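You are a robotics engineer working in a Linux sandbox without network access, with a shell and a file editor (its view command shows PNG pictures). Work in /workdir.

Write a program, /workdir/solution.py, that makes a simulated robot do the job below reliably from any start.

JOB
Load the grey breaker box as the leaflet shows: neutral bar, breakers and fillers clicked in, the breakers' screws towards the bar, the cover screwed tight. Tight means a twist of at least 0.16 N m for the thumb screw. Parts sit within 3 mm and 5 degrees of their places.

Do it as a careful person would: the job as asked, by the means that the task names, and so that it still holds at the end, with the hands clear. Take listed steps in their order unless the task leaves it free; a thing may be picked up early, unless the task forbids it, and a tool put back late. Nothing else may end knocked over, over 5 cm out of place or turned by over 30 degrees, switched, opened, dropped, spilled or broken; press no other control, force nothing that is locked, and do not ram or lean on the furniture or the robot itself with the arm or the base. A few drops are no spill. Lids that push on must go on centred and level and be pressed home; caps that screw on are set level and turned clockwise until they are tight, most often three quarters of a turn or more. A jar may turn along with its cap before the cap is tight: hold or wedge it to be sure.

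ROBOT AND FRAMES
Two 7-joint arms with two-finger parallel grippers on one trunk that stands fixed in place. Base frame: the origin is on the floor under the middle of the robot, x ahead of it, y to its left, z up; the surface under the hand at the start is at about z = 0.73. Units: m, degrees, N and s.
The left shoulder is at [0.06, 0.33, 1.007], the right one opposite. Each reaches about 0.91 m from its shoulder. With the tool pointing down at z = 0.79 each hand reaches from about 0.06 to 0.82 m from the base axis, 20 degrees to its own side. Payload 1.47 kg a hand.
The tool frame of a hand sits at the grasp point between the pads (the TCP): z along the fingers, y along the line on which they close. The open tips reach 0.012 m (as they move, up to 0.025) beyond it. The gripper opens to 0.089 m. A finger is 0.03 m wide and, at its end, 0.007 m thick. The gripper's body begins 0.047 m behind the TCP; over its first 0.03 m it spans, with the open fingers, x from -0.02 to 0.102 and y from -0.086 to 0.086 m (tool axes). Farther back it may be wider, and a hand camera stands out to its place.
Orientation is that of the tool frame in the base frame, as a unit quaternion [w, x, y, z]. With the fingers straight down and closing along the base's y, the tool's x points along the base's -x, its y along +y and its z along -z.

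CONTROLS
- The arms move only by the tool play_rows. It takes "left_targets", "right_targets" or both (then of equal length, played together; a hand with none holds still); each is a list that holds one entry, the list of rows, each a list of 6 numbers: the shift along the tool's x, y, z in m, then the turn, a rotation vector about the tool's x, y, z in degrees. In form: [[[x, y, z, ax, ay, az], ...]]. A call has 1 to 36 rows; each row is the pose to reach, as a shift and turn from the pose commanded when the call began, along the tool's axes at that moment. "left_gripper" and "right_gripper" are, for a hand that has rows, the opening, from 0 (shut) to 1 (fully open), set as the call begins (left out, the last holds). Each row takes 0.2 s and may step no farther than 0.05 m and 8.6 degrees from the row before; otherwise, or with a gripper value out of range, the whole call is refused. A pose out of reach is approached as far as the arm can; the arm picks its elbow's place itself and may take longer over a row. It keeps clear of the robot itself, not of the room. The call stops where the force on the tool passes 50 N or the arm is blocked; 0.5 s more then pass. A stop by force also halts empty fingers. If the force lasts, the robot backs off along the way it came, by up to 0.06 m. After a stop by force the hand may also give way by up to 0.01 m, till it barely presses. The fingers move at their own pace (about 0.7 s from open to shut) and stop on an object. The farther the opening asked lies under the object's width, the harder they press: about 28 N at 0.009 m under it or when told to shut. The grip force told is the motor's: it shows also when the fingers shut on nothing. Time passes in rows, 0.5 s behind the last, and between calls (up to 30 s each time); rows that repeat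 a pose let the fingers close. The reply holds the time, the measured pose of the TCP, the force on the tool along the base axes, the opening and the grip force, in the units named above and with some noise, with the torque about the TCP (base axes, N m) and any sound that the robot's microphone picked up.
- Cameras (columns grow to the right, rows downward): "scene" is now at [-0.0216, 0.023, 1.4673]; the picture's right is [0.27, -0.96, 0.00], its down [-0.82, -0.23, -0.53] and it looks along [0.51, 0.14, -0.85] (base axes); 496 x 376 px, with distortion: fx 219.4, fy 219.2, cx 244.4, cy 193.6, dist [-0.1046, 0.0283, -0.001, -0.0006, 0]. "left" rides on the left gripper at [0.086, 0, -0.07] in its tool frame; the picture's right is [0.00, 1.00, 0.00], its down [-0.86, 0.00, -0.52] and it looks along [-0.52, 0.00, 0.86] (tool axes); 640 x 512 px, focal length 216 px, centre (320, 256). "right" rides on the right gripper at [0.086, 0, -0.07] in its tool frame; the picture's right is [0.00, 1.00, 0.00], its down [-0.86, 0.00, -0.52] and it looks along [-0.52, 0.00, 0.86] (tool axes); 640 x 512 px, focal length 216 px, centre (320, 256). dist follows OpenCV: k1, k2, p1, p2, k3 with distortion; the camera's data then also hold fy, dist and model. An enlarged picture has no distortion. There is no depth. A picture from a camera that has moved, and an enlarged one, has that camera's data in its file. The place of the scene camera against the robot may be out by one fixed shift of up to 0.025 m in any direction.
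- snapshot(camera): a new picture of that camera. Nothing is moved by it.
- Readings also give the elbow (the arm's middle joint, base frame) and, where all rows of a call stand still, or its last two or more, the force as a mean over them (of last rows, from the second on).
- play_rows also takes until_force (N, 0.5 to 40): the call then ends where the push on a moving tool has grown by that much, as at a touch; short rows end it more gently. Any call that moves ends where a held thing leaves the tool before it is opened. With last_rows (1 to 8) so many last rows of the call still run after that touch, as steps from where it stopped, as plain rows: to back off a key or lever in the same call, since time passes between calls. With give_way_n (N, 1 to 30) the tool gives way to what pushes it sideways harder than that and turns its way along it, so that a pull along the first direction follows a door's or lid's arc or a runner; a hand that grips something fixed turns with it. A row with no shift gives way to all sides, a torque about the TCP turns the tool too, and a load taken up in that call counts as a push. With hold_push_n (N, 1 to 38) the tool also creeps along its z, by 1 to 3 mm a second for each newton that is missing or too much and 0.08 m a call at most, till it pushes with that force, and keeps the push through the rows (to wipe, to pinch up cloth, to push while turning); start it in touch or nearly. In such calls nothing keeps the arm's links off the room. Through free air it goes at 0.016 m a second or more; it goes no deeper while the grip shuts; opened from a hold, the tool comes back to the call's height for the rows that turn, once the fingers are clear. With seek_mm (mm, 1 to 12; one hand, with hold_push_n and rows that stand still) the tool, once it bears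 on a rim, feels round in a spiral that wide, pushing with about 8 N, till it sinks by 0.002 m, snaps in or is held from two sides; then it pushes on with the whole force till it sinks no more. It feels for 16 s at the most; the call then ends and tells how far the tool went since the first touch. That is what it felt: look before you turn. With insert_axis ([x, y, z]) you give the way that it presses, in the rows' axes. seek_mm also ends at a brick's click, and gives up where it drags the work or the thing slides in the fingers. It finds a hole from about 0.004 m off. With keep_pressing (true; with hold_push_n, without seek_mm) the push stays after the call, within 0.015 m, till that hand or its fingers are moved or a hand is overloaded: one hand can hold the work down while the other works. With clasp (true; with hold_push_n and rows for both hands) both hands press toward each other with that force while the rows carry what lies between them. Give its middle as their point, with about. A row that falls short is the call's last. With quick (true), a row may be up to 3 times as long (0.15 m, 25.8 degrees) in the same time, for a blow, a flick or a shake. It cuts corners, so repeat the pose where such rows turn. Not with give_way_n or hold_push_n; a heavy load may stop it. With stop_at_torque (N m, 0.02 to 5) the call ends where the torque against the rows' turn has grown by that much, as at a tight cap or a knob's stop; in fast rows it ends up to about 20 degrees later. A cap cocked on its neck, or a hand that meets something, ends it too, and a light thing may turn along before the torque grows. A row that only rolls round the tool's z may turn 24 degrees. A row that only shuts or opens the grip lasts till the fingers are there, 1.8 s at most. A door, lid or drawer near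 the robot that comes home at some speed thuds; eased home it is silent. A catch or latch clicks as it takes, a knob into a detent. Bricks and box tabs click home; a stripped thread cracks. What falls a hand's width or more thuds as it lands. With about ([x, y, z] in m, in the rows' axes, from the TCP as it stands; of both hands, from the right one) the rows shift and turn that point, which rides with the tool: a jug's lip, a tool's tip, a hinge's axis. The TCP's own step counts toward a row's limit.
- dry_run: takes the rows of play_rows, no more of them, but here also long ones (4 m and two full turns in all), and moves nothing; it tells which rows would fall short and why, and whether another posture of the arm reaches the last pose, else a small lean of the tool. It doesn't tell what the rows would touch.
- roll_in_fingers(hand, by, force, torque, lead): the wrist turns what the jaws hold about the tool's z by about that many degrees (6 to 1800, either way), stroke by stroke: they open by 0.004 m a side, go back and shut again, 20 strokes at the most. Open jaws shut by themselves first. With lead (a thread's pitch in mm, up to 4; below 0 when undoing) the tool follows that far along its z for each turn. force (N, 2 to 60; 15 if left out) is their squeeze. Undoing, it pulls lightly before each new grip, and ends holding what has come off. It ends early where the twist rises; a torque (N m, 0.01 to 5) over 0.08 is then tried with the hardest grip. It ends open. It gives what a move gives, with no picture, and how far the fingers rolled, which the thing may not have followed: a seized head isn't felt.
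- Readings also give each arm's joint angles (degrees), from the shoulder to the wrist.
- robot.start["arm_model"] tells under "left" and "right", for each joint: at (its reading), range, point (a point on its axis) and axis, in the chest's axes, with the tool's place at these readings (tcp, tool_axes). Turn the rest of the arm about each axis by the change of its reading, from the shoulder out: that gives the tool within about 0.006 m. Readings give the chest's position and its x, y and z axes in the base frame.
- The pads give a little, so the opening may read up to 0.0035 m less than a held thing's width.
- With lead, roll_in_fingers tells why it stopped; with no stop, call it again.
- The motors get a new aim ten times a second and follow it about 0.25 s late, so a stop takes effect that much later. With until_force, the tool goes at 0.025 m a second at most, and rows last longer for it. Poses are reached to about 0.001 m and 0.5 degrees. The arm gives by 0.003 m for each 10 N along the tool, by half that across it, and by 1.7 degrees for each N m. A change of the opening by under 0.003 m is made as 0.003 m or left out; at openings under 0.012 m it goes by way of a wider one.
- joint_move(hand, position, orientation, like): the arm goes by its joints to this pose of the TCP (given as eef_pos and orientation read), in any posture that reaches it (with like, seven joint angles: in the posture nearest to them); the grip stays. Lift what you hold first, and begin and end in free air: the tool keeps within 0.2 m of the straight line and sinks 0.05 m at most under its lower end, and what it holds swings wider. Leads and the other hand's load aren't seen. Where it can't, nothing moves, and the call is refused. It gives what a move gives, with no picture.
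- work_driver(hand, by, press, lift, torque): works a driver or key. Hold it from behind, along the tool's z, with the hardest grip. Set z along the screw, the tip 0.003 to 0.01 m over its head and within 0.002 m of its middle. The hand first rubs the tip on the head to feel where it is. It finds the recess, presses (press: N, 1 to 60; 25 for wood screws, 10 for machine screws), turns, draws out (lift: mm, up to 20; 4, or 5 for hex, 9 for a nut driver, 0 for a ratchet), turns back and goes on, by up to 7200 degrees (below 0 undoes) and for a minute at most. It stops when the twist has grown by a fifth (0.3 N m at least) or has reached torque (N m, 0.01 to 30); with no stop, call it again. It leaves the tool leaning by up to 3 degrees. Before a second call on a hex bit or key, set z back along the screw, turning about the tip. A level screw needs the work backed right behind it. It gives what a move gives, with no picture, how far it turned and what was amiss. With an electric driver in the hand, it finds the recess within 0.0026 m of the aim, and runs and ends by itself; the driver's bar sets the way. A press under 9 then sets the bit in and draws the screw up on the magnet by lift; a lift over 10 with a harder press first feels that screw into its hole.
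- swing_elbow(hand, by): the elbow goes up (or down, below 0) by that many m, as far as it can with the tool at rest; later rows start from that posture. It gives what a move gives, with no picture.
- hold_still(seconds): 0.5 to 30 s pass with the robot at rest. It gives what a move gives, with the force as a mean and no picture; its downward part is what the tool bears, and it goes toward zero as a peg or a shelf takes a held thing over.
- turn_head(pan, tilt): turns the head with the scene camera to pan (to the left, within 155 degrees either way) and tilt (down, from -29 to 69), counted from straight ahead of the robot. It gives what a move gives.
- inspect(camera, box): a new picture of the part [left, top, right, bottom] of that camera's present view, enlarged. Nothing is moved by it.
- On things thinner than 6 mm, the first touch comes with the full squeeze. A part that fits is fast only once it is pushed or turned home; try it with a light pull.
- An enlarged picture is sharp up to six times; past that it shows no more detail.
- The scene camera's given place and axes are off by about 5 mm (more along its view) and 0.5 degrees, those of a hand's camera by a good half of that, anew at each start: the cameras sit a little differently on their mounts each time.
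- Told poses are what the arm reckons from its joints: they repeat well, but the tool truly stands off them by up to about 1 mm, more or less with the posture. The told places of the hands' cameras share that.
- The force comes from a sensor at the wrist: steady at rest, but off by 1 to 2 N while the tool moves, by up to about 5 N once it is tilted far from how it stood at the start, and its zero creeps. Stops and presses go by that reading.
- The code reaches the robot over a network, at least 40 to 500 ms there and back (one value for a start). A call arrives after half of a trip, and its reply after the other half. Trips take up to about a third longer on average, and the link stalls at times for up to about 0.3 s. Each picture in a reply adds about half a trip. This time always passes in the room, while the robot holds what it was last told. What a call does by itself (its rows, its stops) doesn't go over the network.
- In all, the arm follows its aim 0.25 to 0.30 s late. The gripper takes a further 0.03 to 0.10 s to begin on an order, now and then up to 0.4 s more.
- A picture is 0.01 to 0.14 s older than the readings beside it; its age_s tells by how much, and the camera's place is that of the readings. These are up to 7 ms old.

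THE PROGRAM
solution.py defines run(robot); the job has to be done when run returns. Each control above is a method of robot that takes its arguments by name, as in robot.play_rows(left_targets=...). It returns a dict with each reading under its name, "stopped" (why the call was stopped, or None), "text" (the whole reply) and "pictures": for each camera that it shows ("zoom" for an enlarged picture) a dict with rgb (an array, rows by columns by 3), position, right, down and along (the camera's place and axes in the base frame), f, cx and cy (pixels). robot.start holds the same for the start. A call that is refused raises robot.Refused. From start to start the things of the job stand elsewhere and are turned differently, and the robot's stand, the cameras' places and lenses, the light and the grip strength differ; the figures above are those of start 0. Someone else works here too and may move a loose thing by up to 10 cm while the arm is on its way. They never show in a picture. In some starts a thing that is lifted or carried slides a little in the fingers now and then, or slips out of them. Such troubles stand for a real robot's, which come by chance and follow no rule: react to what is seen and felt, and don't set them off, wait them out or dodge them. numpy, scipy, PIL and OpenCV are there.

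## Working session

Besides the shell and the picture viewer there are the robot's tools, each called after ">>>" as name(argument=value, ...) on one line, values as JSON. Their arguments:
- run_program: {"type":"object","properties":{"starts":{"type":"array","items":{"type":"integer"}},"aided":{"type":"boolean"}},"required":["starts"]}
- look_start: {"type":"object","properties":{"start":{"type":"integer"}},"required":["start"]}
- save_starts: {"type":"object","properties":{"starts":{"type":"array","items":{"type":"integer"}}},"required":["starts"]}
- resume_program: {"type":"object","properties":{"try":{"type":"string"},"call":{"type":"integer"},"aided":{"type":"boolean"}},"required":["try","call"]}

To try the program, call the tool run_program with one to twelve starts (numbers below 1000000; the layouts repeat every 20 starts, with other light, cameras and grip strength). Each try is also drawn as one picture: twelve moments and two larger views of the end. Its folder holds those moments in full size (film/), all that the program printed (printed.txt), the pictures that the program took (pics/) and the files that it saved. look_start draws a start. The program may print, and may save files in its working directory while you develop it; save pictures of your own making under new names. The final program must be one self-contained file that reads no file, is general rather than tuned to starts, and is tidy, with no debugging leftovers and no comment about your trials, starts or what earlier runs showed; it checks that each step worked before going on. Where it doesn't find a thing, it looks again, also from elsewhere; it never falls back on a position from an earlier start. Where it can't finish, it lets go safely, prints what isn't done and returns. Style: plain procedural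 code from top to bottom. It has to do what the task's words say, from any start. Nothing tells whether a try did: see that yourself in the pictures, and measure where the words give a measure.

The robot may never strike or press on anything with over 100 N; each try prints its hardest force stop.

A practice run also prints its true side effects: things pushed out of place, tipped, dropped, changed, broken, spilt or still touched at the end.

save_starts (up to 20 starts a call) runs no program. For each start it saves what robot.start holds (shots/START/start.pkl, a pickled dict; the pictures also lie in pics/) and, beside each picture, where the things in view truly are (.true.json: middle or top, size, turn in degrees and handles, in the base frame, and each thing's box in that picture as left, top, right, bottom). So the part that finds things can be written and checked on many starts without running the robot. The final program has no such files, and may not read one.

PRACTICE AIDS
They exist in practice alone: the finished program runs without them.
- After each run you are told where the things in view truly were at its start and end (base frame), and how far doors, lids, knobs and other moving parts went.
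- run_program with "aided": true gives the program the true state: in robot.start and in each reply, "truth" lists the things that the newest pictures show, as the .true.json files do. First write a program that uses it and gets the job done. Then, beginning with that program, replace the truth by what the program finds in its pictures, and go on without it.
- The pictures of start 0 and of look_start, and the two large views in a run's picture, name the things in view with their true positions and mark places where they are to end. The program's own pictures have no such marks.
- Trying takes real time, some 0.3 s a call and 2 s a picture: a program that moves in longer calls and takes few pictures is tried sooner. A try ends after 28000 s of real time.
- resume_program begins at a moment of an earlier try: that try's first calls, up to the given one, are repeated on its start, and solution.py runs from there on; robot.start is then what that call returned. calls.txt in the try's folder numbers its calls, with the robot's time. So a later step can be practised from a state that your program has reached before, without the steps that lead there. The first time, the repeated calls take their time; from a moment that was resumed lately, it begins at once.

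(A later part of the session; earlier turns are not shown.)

>>> run_program(starts=[35,23])

```text
start 35: the program ran to its end; ended at 73 s after 60 calls; force stops 0; side effects: none; picture: runs/014_start35/film.png
truly, at the start (base frame, m): breaker housing middle [0.48, 0.035, 0.773], turned -90.0 degrees; breaker cover middle [0.48, 0.395, 0.77], turned -90.0 degrees; neutral bar middle [0.261, 0.402, 0.747], turned -82.0 degrees; double breaker middle [0.337, 0.349, 0.767], turned 8.0 degrees; twenty amp breaker middle [0.305, 0.07, 0.778], turned -90.0 degrees; fifteen amp breaker middle [0.327, 0.193, 0.754], turned -73.0 degrees; twenty amp breaker middle [0.3, 0.008, 0.754], turned 92.0 degrees; twenty amp breaker middle [0.305, 0.25, 0.778], turned -90.0 degrees; fifteen amp breaker middle [0.244, -0.178, 0.754], turned 75.0 degrees; fifteen amp breaker middle [0.305, 0.13, 0.778], turned -90.0 degrees; filler plate middle [0.368, -0.217, 0.755], turned 0.0 degrees; filler plate middle [0.297, -0.214, 0.755], turned 6.0 degrees; thumb screw middle [0.459, -0.194, 0.761], turned -90.0 degrees; thumb screw middle [0.511, -0.194, 0.761], turned -90.0 degrees; thumb screw middle [0.459, -0.246, 0.761], turned -90.0 degrees; thumb screw middle [0.511, -0.246, 0.761], turned -90.0 degrees
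truly, at the end (base frame, m): breaker housing middle [0.48, 0.035, 0.773], turned -90.0 degrees; breaker cover middle [0.48, 0.395, 0.77], turned -90.0 degrees; neutral bar middle [0.261, 0.402, 0.747], turned -82.0 degrees; double breaker middle [0.337, 0.349, 0.767], turned 8.0 degrees; twenty amp breaker middle [0.305, 0.07, 0.778], turned -90.0 degrees; fifteen amp breaker middle [0.327, 0.193, 0.754], turned -73.0 degrees; twenty amp breaker middle [0.3, 0.008, 0.754], turned 92.0 degrees; twenty amp breaker middle [0.305, 0.25, 0.778], turned -90.0 degrees; fifteen amp breaker middle [0.244, -0.178, 0.754], turned 75.0 degrees; fifteen amp breaker middle [0.305, 0.13, 0.778], turned -90.0 degrees; filler plate middle [0.368, -0.217, 0.755], turned 0.0 degrees; filler plate middle [0.297, -0.214, 0.755], turned 6.0 degrees; thumb screw middle [0.459, -0.194, 0.761], turned -90.0 degrees; thumb screw middle [0.511, -0.194, 0.761], turned -90.0 degrees; thumb screw middle [0.459, -0.246, 0.761], turned -90.0 degrees; thumb screw middle [0.511, -0.246, 0.761], turned -90.0 degrees
Trying again: the right hand finds no way to its goal
Trying again: the right hand finds no way to its goal
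Trying again: the right hand finds no way to its goal
Trying again: the right hand finds no way to its goal
Trying again: the right hand finds no way to its goal
Trying again: the right hand finds no way to its goal
Trying again: the right hand finds no way to its goal
Stopped: the right hand finds no way to its goal. Not done: neutral bar, green breaker in slot 1, red breaker in slot 3, blue breaker in slot 4, red breaker in slot 5, red breaker in slot 7, blue breaker in slot 8, blue breaker in slot 9, cover, thumb screw 1, thumb screw 2, thumb screw 3, thumb screw 4, filler in slot 6, filler in slot 10.
calls 60 views 18 clock 38.4 real 100 seated 0

start 23: the program ran to its end; ended at 68 s after 60 calls; force stops 0; side effects: none; picture: runs/014_start23/film.png
truly, at the start (base frame, m): breaker housing middle [0.488, 0.04, 0.773], turned -91.0 degrees; breaker cover middle [0.491, 0.4, 0.77], turned -91.0 degrees; neutral bar middle [0.277, 0.562, 0.747], turned -73.0 degrees; double breaker middle [0.298, 0.445, 0.767], turned -2.0 degrees; twenty amp breaker middle [0.313, 0.076, 0.778], turned -91.0 degrees; fifteen amp breaker middle [0.314, 0.196, 0.778], turned -91.0 degrees; twenty amp breaker middle [0.235, -0.134, 0.754], turned -75.0 degrees; twenty amp breaker middle [0.315, 0.256, 0.778], turned -91.0 degrees; fifteen amp breaker middle [0.278, -0.257, 0.754], turned -108.0 degrees; fifteen amp breaker middle [0.314, 0.136, 0.778], turned -91.0 degrees; filler plate middle [0.367, -0.246, 0.755], turned -14.0 degrees; filler plate middle [0.409, -0.158, 0.755], turned -73.0 degrees; thumb screw middle [0.464, -0.189, 0.761], turned -91.0 degrees; thumb screw middle [0.516, -0.19, 0.761], turned -91.0 degrees; thumb screw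 middle [0.464, -0.241, 0.761], turned -91.0 degrees; thumb screw middle [0.516, -0.242, 0.761], turned -91.0 degrees
truly, at the end (base frame, m): breaker housing middle [0.488, 0.04, 0.773], turned -91.0 degrees; breaker cover middle [0.491, 0.4, 0.77], turned -91.0 degrees; neutral bar middle [0.277, 0.562, 0.747], turned -73.0 degrees; double breaker middle [0.298, 0.445, 0.767], turned -2.0 degrees; twenty amp breaker middle [0.313, 0.076, 0.778], turned -91.0 degrees; fifteen amp breaker middle [0.314, 0.196, 0.778], turned -91.0 degrees; twenty amp breaker middle [0.235, -0.134, 0.754], turned -75.0 degrees; twenty amp breaker middle [0.315, 0.256, 0.778], turned -91.0 degrees; fifteen amp breaker middle [0.278, -0.257, 0.754], turned -108.0 degrees; fifteen amp breaker middle [0.314, 0.136, 0.778], turned -91.0 degrees; filler plate middle [0.367, -0.246, 0.755], turned -14.0 degrees; filler plate middle [0.409, -0.158, 0.755], turned -73.0 degrees; thumb screw middle [0.464, -0.189, 0.761], turned -91.0 degrees; thumb screw middle [0.516, -0.19, 0.761], turned -91.0 degrees; thumb screw middle [0.464, -0.241, 0.761], turned -91.0 degrees; thumb screw middle [0.516, -0.242, 0.761], turned -91.0 degrees
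Trying again: the right hand finds no way to its goal
Trying again: the right hand finds no way to its goal
Trying again: the right hand finds no way to its goal
Trying again: the right hand finds no way to its goal
Trying again: the right hand finds no way to its goal
Trying again: the right hand finds no way to its goal
Trying again: the right hand finds no way to its goal
Stopped: the right hand finds no way to its goal. Not done: neutral bar, green breaker in slot 1, red breaker in slot 3, blue breaker in slot 4, red breaker in slot 5, red breaker in slot 7, blue breaker in slot 8, blue breaker in slot 9, cover, thumb screw 1, thumb screw 2, thumb screw 3, thumb screw 4, filler in slot 6, filler in slot 10.
calls 60 views 18 clock 36.5 real 98 seated 0
```

```bash
cd /workdir; ls; tail -c 3500 runs/014_start35/debug.txt; wc -l src/*.py dev/debug.py
```

```text
all.txt
dev
pics
runs
shots
solution.py
src
start0
144, -24, 68, -78] r [380.6, -128.2, 950.3] F[0.1, 0.3, 0.0] w88.7 q[97, -43, -60, 139, -34, 64, -31]   
  38.4       #26 play l [380.3, 552.0, 949.9] F[-0.1, 0.1, 0.4] w88.7 q[43, -39, -70, 128, -30, 73, -100] r [381.6, 52.4, 949.5] F[0.5, 0.2, 0.3] w88.7 q[149, -20, -95, 118, -18, 55, -28]   
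  38.4 PULL_HOUSING
  38.4 CLICK_IN bar
  38.4    plan bar loose 6.0 [('l', 51), ('r', 5)] 
  38.4 HOLD_OVER bar [269.0, 402.0, 747.0] [90.0, -0.0, -82.1]
  38.4 STUDY_BAR bar [269.0, 402.0, 747.0] [90.0, -0.0, -82.1]
  38.4     dry every row is in reach
  38.4     dry every row is in reach
  38.4     dry every row is in reach
  38.4     dry every row is in reach
  38.4 !!!! the right hand finds no way to its goal
  38.4 CLICK_IN bar
  38.4    plan bar loose 6.0 [('l', 51), ('r', 5)] 
  38.4 HOLD_OVER bar [269.0, 402.0, 747.0] [90.0, -0.0, -82.1]
  38.4 STUDY_BAR bar [269.0, 402.0, 747.0] [90.0, -0.0, -82.1]
  38.4     dry every row is in reach
  38.4     dry every row is in reach
  38.4     dry every row is in reach
  38.4     dry every row is in reach
  38.4 !!!! the right hand finds no way to its goal
  38.4 CLICK_IN bar
  38.4    plan bar loose 6.0 [('l', 51), ('r', 5)] 
  38.4 HOLD_OVER bar [269.0, 402.0, 747.0] [90.0, -0.0, -82.1]
  38.4 STUDY_BAR bar [269.0, 402.0, 747.0] [90.0, -0.0, -82.1]
  38.4     dry every row is in reach
  38.4     dry every row is in reach
  38.4     dry every row is in reach
  38.4     dry every row is in reach
  38.4 !!!! the right hand finds no way to its goal
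  38.4 CLICK_IN bar
  38.4    plan bar loose 6.0 [('l', 51), ('r', 5)] 
  38.4 HOLD_OVER bar [269.0, 402.0, 747.0] [90.0, -0.0, -82.1]
  38.4 STUDY_BAR bar [269.0, 402.0, 747.0] [90.0, -0.0, -82.1]
  38.4     dry every row is in reach
  38.4     dry every row is in reach
  38.4     dry every row is in reach
  38.4     dry every row is in reach
  38.4 !!!! the right hand finds no way to its goal
  38.4 CLICK_IN bar
  38.4    plan bar loose 6.0 [('l', 51), ('r', 5)] 
  38.4 HOLD_OVER bar [269.0, 402.0, 747.0] [90.0, -0.0, -82.1]
  38.4 STUDY_BAR bar [269.0, 402.0, 747.0] [90.0, -0.0, -82.1]
  38.4     dry every row is in reach
  38.4     dry every row is in reach
  38.4     dry every row is in reach
  38.4     dry every row is in reach
  38.4 !!!! the right hand finds no way to its goal
  38.4 CLICK_IN bar
  38.4    plan bar loose 6.0 [('l', 51), ('r', 5)] 
  38.4 HOLD_OVER bar [269.0, 402.0, 747.0] [90.0, -0.0, -82.1]
  38.4 STUDY_BAR bar [269.0, 402.0, 747.0] [90.0, -0.0, -82.1]
  38.4     dry every row is in reach
  38.4     dry every row is in reach
  38.4     dry every row is in reach
  38.4     dry every row is in reach
  38.4 !!!! the right hand finds no way to its goal
  38.4 CLICK_IN bar
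  38.4    plan bar loose 6.0 [('l', 51), ('r', 5)] 
  38.4 HOLD_OVER bar [269.0, 402.0, 747.0] [90.0, -0.0, -82.1]
  38.4 STUDY_BAR bar [269.0, 402.0, 747.0] [90.0, -0.0, -82.1]
  38.4     dry every row is in reach
  38.4     dry every row is in reach
  38.4     dry every row is in reach
  38.4     dry every row is in reach
  38.4 !!!! the right hand finds no way to its goal
  38.4 CLICK_IN bar
  38.4    plan bar loose 6.0 [('l', 51), ('r', 5)] 
  38.4 HOLD_OVER bar [269.0, 402.0, 747.0] [90.0, -0.0, -82.1]
  38.4 STUDY_BAR bar [269.0, 402.0, 747.0] [90.0, -0.0, -82.1]
  38.4     dry every row is in reach
  38.4     dry every row is in reach
  38.4     dry every row is in reach
  38.4     dry every row is in reach
  38.4 !!!! the right hand finds no way to its goal
   89 src/a_geometry.py
  189 src/b_shapes.py
  198 src/c_contours.py
   37 src/d_clearance.py
   84 src/e_motion.py
   50 src/f_looking.py
  255 src/g_finding.py
   42 src/h_world.py
  214 src/i_grasps.py
  233 src/j_travel.py
  137 src/k_handling.py
  261 src/l_job.py
   35 src/z_run.py
   71 dev/debug.py
 1895 total
```

```bash
cd /workdir; cat src/a_geometry.py src/b_shapes.py src/c_contours.py
```

```text
import functools
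import itertools

import cv2
import numpy as np
from scipy.linalg import block_diag
from scipy.ndimage import gaussian_filter
from scipy.spatial import ConvexHull
from scipy.spatial.transform import Rotation

MM = 0.001
BOARD_Z = 0.742
TABLE_Z = 0.730
HANDS = ("left", "right")
OTHER = {"left": "right", "right": "left"}
SIDE = {"left": 1.0, "right": -1.0}
BREAKERS = ("green", "red", "blue")


class Mishap(Exception):
    """A step did not go as planned."""


# ---------------------------------------------------------------- poses (4 x 4 matrices)

def frame(axes=None, origin=(0.0, 0.0, 0.0)):
    pose = np.eye(4)
    if axes is not None:
        pose[:3, :3] = axes
    pose[:3, 3] = origin
    return pose


def shift(x=0.0, y=0.0, z=0.0):
    return frame(None, (x, y, z))


def turn(axis, degrees):
    return frame(Rotation.from_euler(axis, degrees, degrees=True).as_matrix())


def inverse(pose):
    axes = np.swapaxes(pose[..., :3, :3], -1, -2)
    result = np.zeros_like(pose)
    result[..., :3, :3] = axes
    result[..., :3, 3] = -np.einsum("...ij,...j->...i", axes, pose[..., :3, 3])
    result[..., 3, 3] = 1.0
    return result


def carry(pose, points):
    return np.asarray(points) @ pose[:3, :3].T + pose[:3, 3]


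def unit(vectors):
    return vectors / np.maximum(np.linalg.norm(vectors, axis=-1, keepdims=True), 1e-12)


def rotation_vector(axes):
    return Rotation.from_matrix(axes).as_rotvec()


def nudged(pose, step, pivot):
    """The pose shifted by step[:3] and turned by the rotation vector step[3:] about pivot."""
    axes = Rotation.from_rotvec(step[3:]).as_matrix()
    return frame(axes, pivot + step[:3] - axes @ pivot) @ pose


def step_between(pose, goal, point):
    """The step that nudges the pose onto the goal, about a point that rides with it."""
    return np.r_[carry(goal, point) - carry(pose, point), rotation_vector(goal[:3, :3] @ pose[:3, :3].T)]


def apart(first, second, point=(0.0, 0.0, 0.0)):
    """Distance (m) between two poses at a point that rides with them, and the angle (degrees)."""
    angle = np.linalg.norm(rotation_vector(first[:3, :3].T @ second[:3, :3]))
    return np.linalg.norm(carry(first, point) - carry(second, point)), np.degrees(angle)


def placed(pose, x=0.0, y=0.0, z=0.0):
    """The pose shifted along its own axes, in mm."""
    return pose @ shift(x * MM, y * MM, z * MM)


def heading(pose):
    return np.degrees(np.arctan2(pose[1, 0], pose[0, 0]))


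DOWN = frame(np.diag([-1.0, 1.0, -1.0]))


# ---------------------------------------------------------------- shapes of the things (mm)

# Colours as log brightness, log red/green and log blue/green.
COLOURS = {
    "board": (4.80, 0.24, -0.32), "black": (3.95, 0.02, 0.00), "grey": (4.85, 0.00, 0.03),
    "white": (5.35, 0.01, -0.03), "red": (4.35, 1.15, -0.10), "blue": (4.30, -0.55, 0.65),
    "green": (4.35, -0.65, -0.55), "copper": (4.45, 0.60, -0.55), "wood": (5.10, 0.12, -0.38),
    "hole": (4.00, 0.12, -0.15), "hand": (3.60, 0.02, 0.00), "shade": (4.10, 0.00, 0.03),
    "tray": (3.70, 0.02, 0.00)}
COLOUR_INDEX = {name: index for index, name in enumerate(COLOURS)}
COLOUR_TABLE = np.array(list(COLOURS.values()))

PITCH = 25.4
SLOT_Y = 15.2
SLOT_Z = 12.5
HOLDER_Y = -52.2
HOLDER_Z = 30.0
RIM_Z = 62.0
COVER_TOP = 9.0
BOARD = (-175, 685), (-255, 105), (-12, 0)
HOLES = [(-146.5, -71.5), (146.5, 71.5), (146.5, -71.5), (-146.5, 71.5)]


def solid(corners, colour):
    """A convex solid: its planes, and its edges with the normals of the two faces at each."""
    corners = np.array(corners, float) * MM
    hull = ConvexHull(corners)
    normals = hull.equations[:, :3]
    edges = [(*corners[np.delete(face, k)], normals[i], normals[j])
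             for i, face in enumerate(hull.simplices) for k, j in enumerate(hull.neighbors[i])
             if i < j and normals[i] @ normals[j] < 0.99999]
    planes = np.unique(np.round(hull.equations, 6) + 0.0, axis=0)
    return {"corners": corners, "faces": corners[hull.simplices], "normals": normals,
            "planes": planes, "edges": np.array(edges), "colour": COLOUR_INDEX[colour]}


def block(x, y, z, colour, top=(0, 0), foot=(0, 0)):
    """A box over the ranges x, y, z; top and foot are chamfers as (inset, height)."""
    levels = {(z[0], foot[0]), (z[0] + foot[1], 0), (z[1] - top[1], 0), (z[1], top[0])}
    return solid([(a, b, height) for height, inset in sorted(levels)
                  for a in (x[0] + inset, x[1] - inset) for b in (y[0] + inset, y[1] - inset)], colour)


def drum(x, y, radius, z, colour, sides=12):
    angles = np.arange(sides) * 2 * np.pi / sides
    radius = radius * 2 / (1 + np.cos(np.pi / sides))
    return solid([(x + radius * np.cos(a), y + radius * np.sin(a), height)
                  for a in angles for height in z], colour)


def span(half, middle=0.0):
    return middle - half, middle + half


def shape(solids, boxes, spacing=3.0):
    """Solids for seeing, sampled along their edges, and plain boxes for keeping clear."""
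    planes = np.tile([0.0, 0.0, 0.0, -1.0], (len(solids), max(len(s["planes"]) for s in solids), 1))
    samples, owners = [], []
    for index, piece in enumerate(solids):
        planes[index, :len(piece["planes"])] = piece["planes"]
        for start, end, first, second in piece["edges"]:
            length = np.linalg.norm(end - start)
            count = max(round(length / (spacing * MM)), int(length > 1.2 * MM))
            for share in (np.arange(count) + 0.5) / max(count, 1):
                samples.append((start + share * (end - start), (end - start) / length, first, second))
                owners.append(index)
    corners = np.vstack([s["corners"] for s in solids])
    middle = (corners.min(0) + corners.max(0)) / 2
    limits = np.array(boxes, float) * MM
    return {"solids": solids, "planes": planes, "colours": np.array([s["colour"] for s in solids]),
            "samples": np.array(samples), "owners": np.array(owners),
            "corners": corners[ConvexHull(corners).vertices], "middle": middle,
            "radius": np.linalg.norm(corners - middle, axis=1).max(),
            "box middles": limits.mean(2), "box halves": (limits[:, :, 1] - limits[:, :, 0]) / 2}


def breaker_shape(poles, colour):
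    """x across, y along (the screw at -y), z up from the foot."""
    half = (poles * PITCH - 0.6) / 2
    toggle = span(half - 5), (3.2, 11.8), (63.2, 72.5)
    solids = [block(span(half), span(37.5), (0, 45), "black", top=(1, 2), foot=(2, 6)),
              block(span(half), span(22), (45, 63.2), colour, top=(1, 2)),
              block(*toggle, "black", top=(0.8, 2))]
    solids += [drum((pole - (poles - 1) / 2) * PITCH, -30, 4.3, (45, 47), "white") for pole in range(poles)]
    return shape(solids, [(span(half), span(37.5), (0, 45)), (span(half), span(22), (45, 63.2)), toggle])


def housing_shape():
    """x along the row of slots, y away from the neutral bar, z up from the underside."""
    walls = [(span(160), (-85, -81.5), (0, RIM_Z)), (span(160), (81.5, 85), (0, RIM_Z)),
             ((-160, -156.5), span(81.5), (0, RIM_Z)), ((156.5, 160), span(81.5), (0, RIM_Z))]
    floor = span(156.5), span(81.5), (0, 4)
    bosses = [(span(10, x), span(10, y), (RIM_Z - 20, RIM_Z)) for x, y in HOLES]
    rails = [(span(132), span(2.8, SLOT_Y + side * 40.6), (4, 20)) for side in (-1, 1)]
    tray = span(128), span(38.5, SLOT_Y), (4, 11.6)
    holder = span(59), span(9, HOLDER_Y), (4, HOLDER_Z)
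    clips = [(span(10.5, end * 45), span(1.7, HOLDER_Y + side * 7.3), (HOLDER_Z, 36))
             for end in (-1, 1) for side in (-1, 1)]
    solids = [block(*box, "grey") for box in walls + bosses]
    solids += [block(*floor, "shade"), block(*tray, "tray"), block(*holder, "tray")]
    solids += [block(*box, "tray", top=(2, 4)) for box in rails]
    solids += [block(span(1, k * PITCH), span(38.5, SLOT_Y), (11.6, 17), "tray") for k in range(-5, 6)]
    solids += [block(span(7, (k - 4.5) * PITCH), span(11, 33.6), (11.6, 11.7), "copper")
               for k in range(10)]
    solids += [drum(x, y, 3.1, (RIM_Z, RIM_Z + 0.05), "hole") for x, y in HOLES]
    inside = span(131), span(43, SLOT_Y), (4, 20)
    return shape(solids, walls + bosses + clips + [floor, inside, holder], spacing=6.0)


def cover_shape():
    """Axes as the housing's, z up from the lower edge of its lip."""
    z = (0, COVER_TOP)
    window = span(23, SLOT_Y)
    plate = [(span(164), (-89, window[0]), z), (span(164), (window[1], 89), z),
             ((-164, -128), window, z), ((128, 164), window, z)]
    handles = [(span(5.6, end * 149), span(25), (COVER_TOP, 29)) for end in (-1, 1)]
    solids = [block(x, y, (COVER_TOP - 0.7, COVER_TOP), "grey") for x, y, _ in plate]
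    solids += [block(span(164), sorted((side * 86, side * 89)), z, "grey") for side in (-1, 1)]
    solids += [block(sorted((end * 161, end * 164)), span(86), z, "grey") for end in (-1, 1)]
    solids += [block(*box, "black", top=(1, 1)) for box in handles]
    solids += [block(span(100), span(20, -45), (COVER_TOP, COVER_TOP + 0.1), "white")]
    solids += [drum(x, y, 3.5, (COVER_TOP, COVER_TOP + 0.05), "hole") for x, y in HOLES]
    return shape(solids, plate + handles, spacing=6.0)


def bar_shape():
    """x along, z up from the underside (the screws on top)."""
    body = span(55), span(5), (0, 16)
    screws = [drum(k * 11.6, 0, 3, (16, 18), "white", 8) for k in range(-4, 5)]
    return shape([block(*body, "white", foot=(0.8, 1.2))] + screws, [body])


def filler_shape():
    boxes = [(span(10.5), span(22.5), (0, 8.5)), (span(12.2), span(26.9), (8.5, 11)), (span(7), span(13), (11, 27))]
    return shape([block(*box, "black", top=(1, 1) if box is boxes[2] else (0, 0)) for box in boxes], boxes, 2.0)


def screw_shape():
    """z up from the tip of the shank."""
    return shape([drum(0, 0, 2.8, (0, 13), "grey", 8), drum(0, 0, 11.4, (13, 25), "black", 24)],
                 [(span(3), span(3), (0, 13)), (span(11.5), span(11.5), (13, 25))])


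def board_shape():
    """The board under the kit, in the axes of the cover on its rest, z up from the board's face."""
    rests = [(span(5, end * 110), span(75), (0, 20)) for end in (-1, 1)]
    rack = span(40, 613), span(40, 5), (0, 20)
    solids = [block(*BOARD, "board")] + [block(*box, "wood") for box in rests + [rack]]
    return shape(solids, [rack] + rests, spacing=10.0)


def plain_shape(*boxes):
    return shape([block(*box, "wood") for box in boxes], boxes, spacing=500.0)


SHAPES = {"red": breaker_shape(1, "red"), "blue": breaker_shape(1, "blue"), "green": breaker_shape(2, "green"),
          "housing": housing_shape(), "cover": cover_shape(), "bar": bar_shape(),
          "filler": filler_shape(), "screw": screw_shape(), "board": board_shape()}
GROUND = plain_shape(BOARD, ((-330, 845), (-268, 330), (-60, -12)))
LEAFLET = plain_shape(((-170, 620), (0, 60), (0, 380)))


def tip_depth(width):
    """How far the fingertips reach beyond the TCP at this opening."""
    return np.sqrt(0.055 ** 2 - (width / 2 - 0.009) ** 2) - 0.030


def gripper_boxes(width):
    """The fingers, their links, the body, the camera and the wrist in the tool frame (mm)."""
    gap, tip = width / 2 / MM, tip_depth(width) / MM
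    knuckle = np.interp(gap, (0, 13, 26, 44.5), (51, 64, 74, 86))
    front = np.interp(gap, (0, 13, 26, 44.5), (-32, -36, -42, -52))
    finger = [(span(15), (gap, gap + 7), (tip - 39, tip)),
              (span(8.5), (gap + 7, gap + 13), (tip - 40, tip - 9)),
              (span(14), (max(gap - 3, 0), gap + 19), (-48, tip - 39)),
              (span(12), (gap + 19, gap + 33), (-62, tip - 45)),
              (span(7), (gap + 33, knuckle), (-90, front))]
    boxes = finger + [(x, (-y[1], -y[0]), z) for x, y, z in finger]
    return boxes + [((-24, 32), span(52), (-85, -47)), (span(38), span(52), (-160, -85)),
                    ((-59, -30), span(17), (-122, -80)), ((70, 111), span(14), (-102, -65)),
                    ((36, 88), span(8), (-128, -86)), (span(50), span(50), (-290, -160))]


@functools.cache
def gripper_shape(millimetres):
    boxes = gripper_boxes(millimetres * MM)
    return shape([block(*box, "hand") for box in boxes], boxes, spacing=200.0)


# ---------------------------------------------------------------- fitting shapes to pictures

CHROMA_WEIGHT = np.array([1.0, 1.6, 1.6])
STEPS = np.arange(-14, 15)


def colour_features(rgb):
    logs = np.log(np.maximum(rgb, 0) + 6.0)
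    return np.stack([logs.mean(-1), logs[..., 0] - logs[..., 1], logs[..., 2] - logs[..., 1]], -1)


def pixels(view, points):
    """Columns and rows (array indices) of points of the base frame, and their depths."""
    local = (points - view["camera"][:3, 3]) @ view["camera"][:3, :3]
    depth = np.maximum(local[..., 2], 1e-6)
    return local[..., :2] * (view["f"] / depth)[..., None] + view["centre"], local[..., 2]


def in_picture(view, spots, depth, margin=3):
    rows, columns = view["rgb"].shape[:2]
    return ((depth > 0.02) & (spots > margin).all(-1)
            & (spots[..., 0] < columns - 1 - margin) & (spots[..., 1] < rows - 1 - margin))


def first_hits(scene, origin, directions):
    """For each ray the index of the thing that it meets first (-1: none), the solid, its colour and how far."""
    nearest = np.full(len(directions), np.inf)
    things, solids = np.full(len(directions), -1), np.zeros(len(directions), int)
    colours = np.full(len(directions), COLOUR_INDEX["wood"])
    for index, (form, pose) in enumerate(scene):
        middle = carry(pose, form["middle"]) - origin
        near = np.flatnonzero(middle @ middle - (directions @ middle) ** 2 < form["radius"] ** 2)
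        if not len(near):
            continue
        normals = form["planes"][..., :3].astype(np.float32)
        height = (normals @ carry(inverse(pose), origin) + form["planes"][..., 3]).astype(np.float32)
        slope = np.tensordot((directions[near] @ pose[:3, :3]).astype(np.float32), normals, (1, 2))
        crossing = -height / np.where(slope == 0, 1e-12, slope)
        entries = np.where(slope < 0, crossing, -np.inf)
        enter = entries.max(2)
        enter[(enter > np.where(slope >= 0, crossing, np.inf).min(2)) | (enter < 0.012)] = np.inf
        closer = enter.min(1) < nearest[near]
        rays, which = near[closer], enter.argmin(1)[closer]
        nearest[rays], things[rays], solids[rays] = enter.min(1)[closer], index, which
        colours[rays] = form["colours"][which]
        if form is SHAPES["bar"]:
            # Bright metal: the faces that do not look up mirror the board.
            upward = normals[which, entries[closer, which].argmax(1)] @ pose[2, :3] > 0.6
            colours[rays[~upward]] = COLOUR_INDEX["board"]
    return things, solids, colours, nearest


def outline(form, pose, view, scene):
    """The points on the thing's edges where the picture must change colour.

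    Gives the points and their outward normals in the base frame, the change of colour to be
    expected across each, and the solids that they lie on.
    """
    origin = view["camera"][:3, 3]
    points, tangents, first, second = np.moveaxis(form["samples"], 1, 0)
    sight = carry(inverse(pose), origin) - points
    facing = 1 * ((first * sight).sum(1) > 0) + 1 * ((second * sight).sum(1) > 0)
    edge = facing > 0 if form is SHAPES["bar"] else facing == 1
    normals = unit(np.cross(sight, tangents))
    seen = np.where(((first * sight).sum(1) > 0) & ((facing == 1) | ((first - second) @ pose[2, :3] > 0)), 1, -1)
    inward = np.where(facing == 1, -(normals * (first + second)).sum(1), seen * (normals * (first - second)).sum(1))
    normals *= -np.sign(inward)[:, None]
    points, normals = carry(pose, points), normals @ pose[:3, :3].T
    chosen = np.flatnonzero(edge & in_picture(view, *pixels(view, points)))
    points, normals, owners = points[chosen], normals[chosen], form["owners"][chosen]
    if not len(chosen):
        return points, normals, normals, owners
    rays = np.vstack([unit(points + side * MM * normals - origin) for side in (-0.3, 0.3, 1.5)])
    hits = first_hits([(form, pose)] + scene + view["hands"], origin, rays)
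    things, solids, colours, _ = (np.reshape(found, (3, -1)) for found in hits)
    change = (COLOUR_TABLE[colours[1]] - COLOUR_TABLE[colours[0]]) * CHROMA_WEIGHT
    keep = ((things[0] == 0) & (solids[0] == owners) & (np.linalg.norm(change, axis=1) > 0.45)
            & (colours[1] == colours[2]) & (colours[1] != COLOUR_INDEX["hand"]))
    return points[keep], normals[keep], unit(change[keep]), owners[keep]


def probe(form, pose, view, scene, reach):
    """Looks across the outline, up to reach either way, for the expected changes of colour."""
    points, normals, change, owners = outline(form, pose, view, scene)
    if not len(points):
        return None
    spots, depth = pixels(view, points)
    step = np.maximum(reach / 11, 0.45 * depth / view["f"])
    across = pixels(view, points + normals * step[:, None])[0] - spots
    along = across[:, ::-1] * (1, -1)
    level = int(np.clip(np.round(np.log2(np.median(np.linalg.norm(across, axis=1)))), 0, 3))
    if level not in view["blurred"]:
        view["blurred"][level] = cv2.GaussianBlur(view["rgb"].astype(np.uint16) * 64, (0, 0), 0.7 * 2 ** level)
    profile = 0.0
    for aside in (-1.5, 0.0, 1.5):
        grid = (spots + aside * along)[:, None] + STEPS[:, None] * across[:, None]
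        profile += cv2.remap(view["blurred"][level], grid.astype(np.float32), None, cv2.INTER_LINEAR,
                             borderMode=cv2.BORDER_REPLICATE) / (3 * 64)
    features = colour_features(profile) * CHROMA_WEIGHT
    strength = np.einsum("nkc,nc->nk", features[:, 6:] - features[:, :-6], change)
    slope = np.linalg.norm(profile[:, 4:-2] - profile[:, 2:-4], axis=2)
    before, middle, after = slope[:, :-2], slope[:, 1:-1], slope[:, 2:]
    peak = (middle > before) & (middle >= after)
    place = STEPS[4:-4] + 0.5 * (before - after) / np.minimum(before - 2 * middle + after, -1e-6)
    sharpness = middle / np.maximum(slope.max(1, keepdims=True), 1e-6)
    return {"points": points, "normals": normals, "owners": owners, "pixel": depth / view["f"],
            "offsets": np.where(peak, place, 0) * step[:, None], "view": view,
            "strengths": np.where(peak, np.clip(strength[:, 1:-1] / 0.35, 0, 1) ** 2 * sharpness, 0)}


def settle(probes, levers, prior, pull, reach):
    """The small step that best lays the outlines on the edges found.

    levers tell how far each outline point moves outward for each unknown. prior is the
    stiffness that holds the step to pull. Gives the step and how well each point is matched.
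    """
    offsets = np.vstack([p["offsets"] for p in probes])
    strengths = np.vstack([p["strengths"] for p in probes])
    floor = np.maximum(0.35 * MM, 0.55 * np.concatenate([p["pixel"] for p in probes]))
    step = np.zeros(levers.shape[1])
    for width in reach * np.array([0.7, 0.7, 0.5, 0.5, 0.35, 0.35, 0.25, 0.25]):
        sigma = np.maximum(width, floor)
        misses = offsets - (levers @ step)[:, None]
        merits = strengths * np.exp(-0.5 * (misses / sigma[:, None]) ** 2)
        best = np.arange(len(merits)), merits.argmax(1)
        weights = merits[best] / (merits[best] + 0.15) / (3 * sigma) ** 2
        step += np.linalg.solve(levers.T @ (levers * weights[:, None]) + prior,
                                levers.T @ (weights * misses[best]) + prior @ (pull - step))
    misses = offsets - (levers @ step)[:, None]
    return step, (np.sqrt(strengths) * np.exp(-0.5 * (misses / (1.6 * floor[:, None])) ** 2)).max(1)


def motion_levers(found, pivot):
    return np.hstack([found["normals"], np.cross(found["points"] - pivot, found["normals"])])


def stiffness(shifts, turns, axes=np.eye(3)):
    """A prior from the play (mm and degrees) that is expected along and about the given axes."""
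    blocks = np.kron(np.eye(2), axes)
    return blocks @ np.diag(np.r_[np.multiply(shifts, MM), np.radians(turns)] ** -2.0) @ blocks.T


RESTING = stiffness((30, 30, 0.05), (0.02, 0.02, 30))
ABOUT_RESTING = stiffness((30, 30, 0.7), (0.15, 0.15, 30))
LOOSE = stiffness((30, 30, 30), (30, 30, 30))


def fit(form, pose, views, scene, prior, reaches=(6, 3, 1.5)):
    """Refines a pose. Gives it with the share of the outline that is matched (0 if out of sight)."""
    start, matched = pose, np.zeros(1)
    for reach in np.multiply(reaches, MM):
        probes = [found for found in (probe(form, pose, view, scene, reach) for view in views) if found]
        if sum(len(found["points"]) for found in probes) < 12:
            return start, 0.0
        pivot = carry(pose, form["middle"])
        step, matched = settle(probes, np.vstack([motion_levers(found, pivot) for found in probes]),
                               prior, step_between(pose, start, form["middle"]), reach)
        pose = nudged(pose, step, pivot)
    return pose, float(matched.mean())


def seen_there(form, pose, views, scene):
    """Whether the views bear the pose out; so they do if they show too little of the thing."""
    points = sum(len(outline(form, pose, view, scene)[0]) for view in views)
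    return points < 40 or fit(form, pose, views, scene, stiffness((2, 2, 0.5), (0.2, 0.2, 2)), (3, 1.5))[1] > 0.33


def fit_mounts(scene, free, views, reaches=(9, 6, 4, 2.5, 1.5)):
    """Finds how the cameras sit on the hands, together with the poses of the first free things of the scene."""
    start, scene = scene, list(scene)
    mounts = {hand: np.eye(4) for hand in HANDS}
    prior = block_diag(*[stiffness((6, 6, 12), (0.6, 0.6, 0.6))] * 2, *[RESTING] * free)
    for reach in np.multiply(reaches, MM):
        probes, levers = [], []
        pivots = [carry(pose, form["middle"]) for form, pose in scene[:free]]
        for view in views:
            view["camera"] = camera = view["told"] @ mounts[view["hand"]]
            for index, pivot in enumerate(pivots):
                found = probe(*scene[index], view, scene[:index] + scene[index + 1:], reach)
                if found:
                    lever = np.zeros((len(found["points"]), 2 + free, 6))
                    lever[:, 2 + index] = motion_levers(found, pivot)
                    lever[:, HANDS.index(view["hand"])] = (-motion_levers(found, camera[:3, 3])
                                                           @ np.kron(np.eye(2), camera[:3, :3]))
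                    probes.append(found)
                    levers.append(lever.reshape(len(lever), -1))
        pull = [step_between(mounts[hand], np.eye(4), np.zeros(3)) for hand in HANDS]
        pull += [step_between(pose, first, form["middle"]) for (form, pose), (_, first) in zip(scene[:free], start)]
        steps = settle(probes, np.vstack(levers), prior, np.concatenate(pull), reach)[0].reshape(-1, 6)
        for hand, step in zip(HANDS, steps):
            mounts[hand] = mounts[hand] @ nudged(np.eye(4), step, np.zeros(3))
        for index, pivot in enumerate(pivots):
            scene[index] = scene[index][0], nudged(scene[index][1], steps[2 + index], pivot)
    for view in views:
        view["camera"] = view["told"] @ mounts[view["hand"]]
    return mounts, [pose for _, pose in scene[:free]]
```

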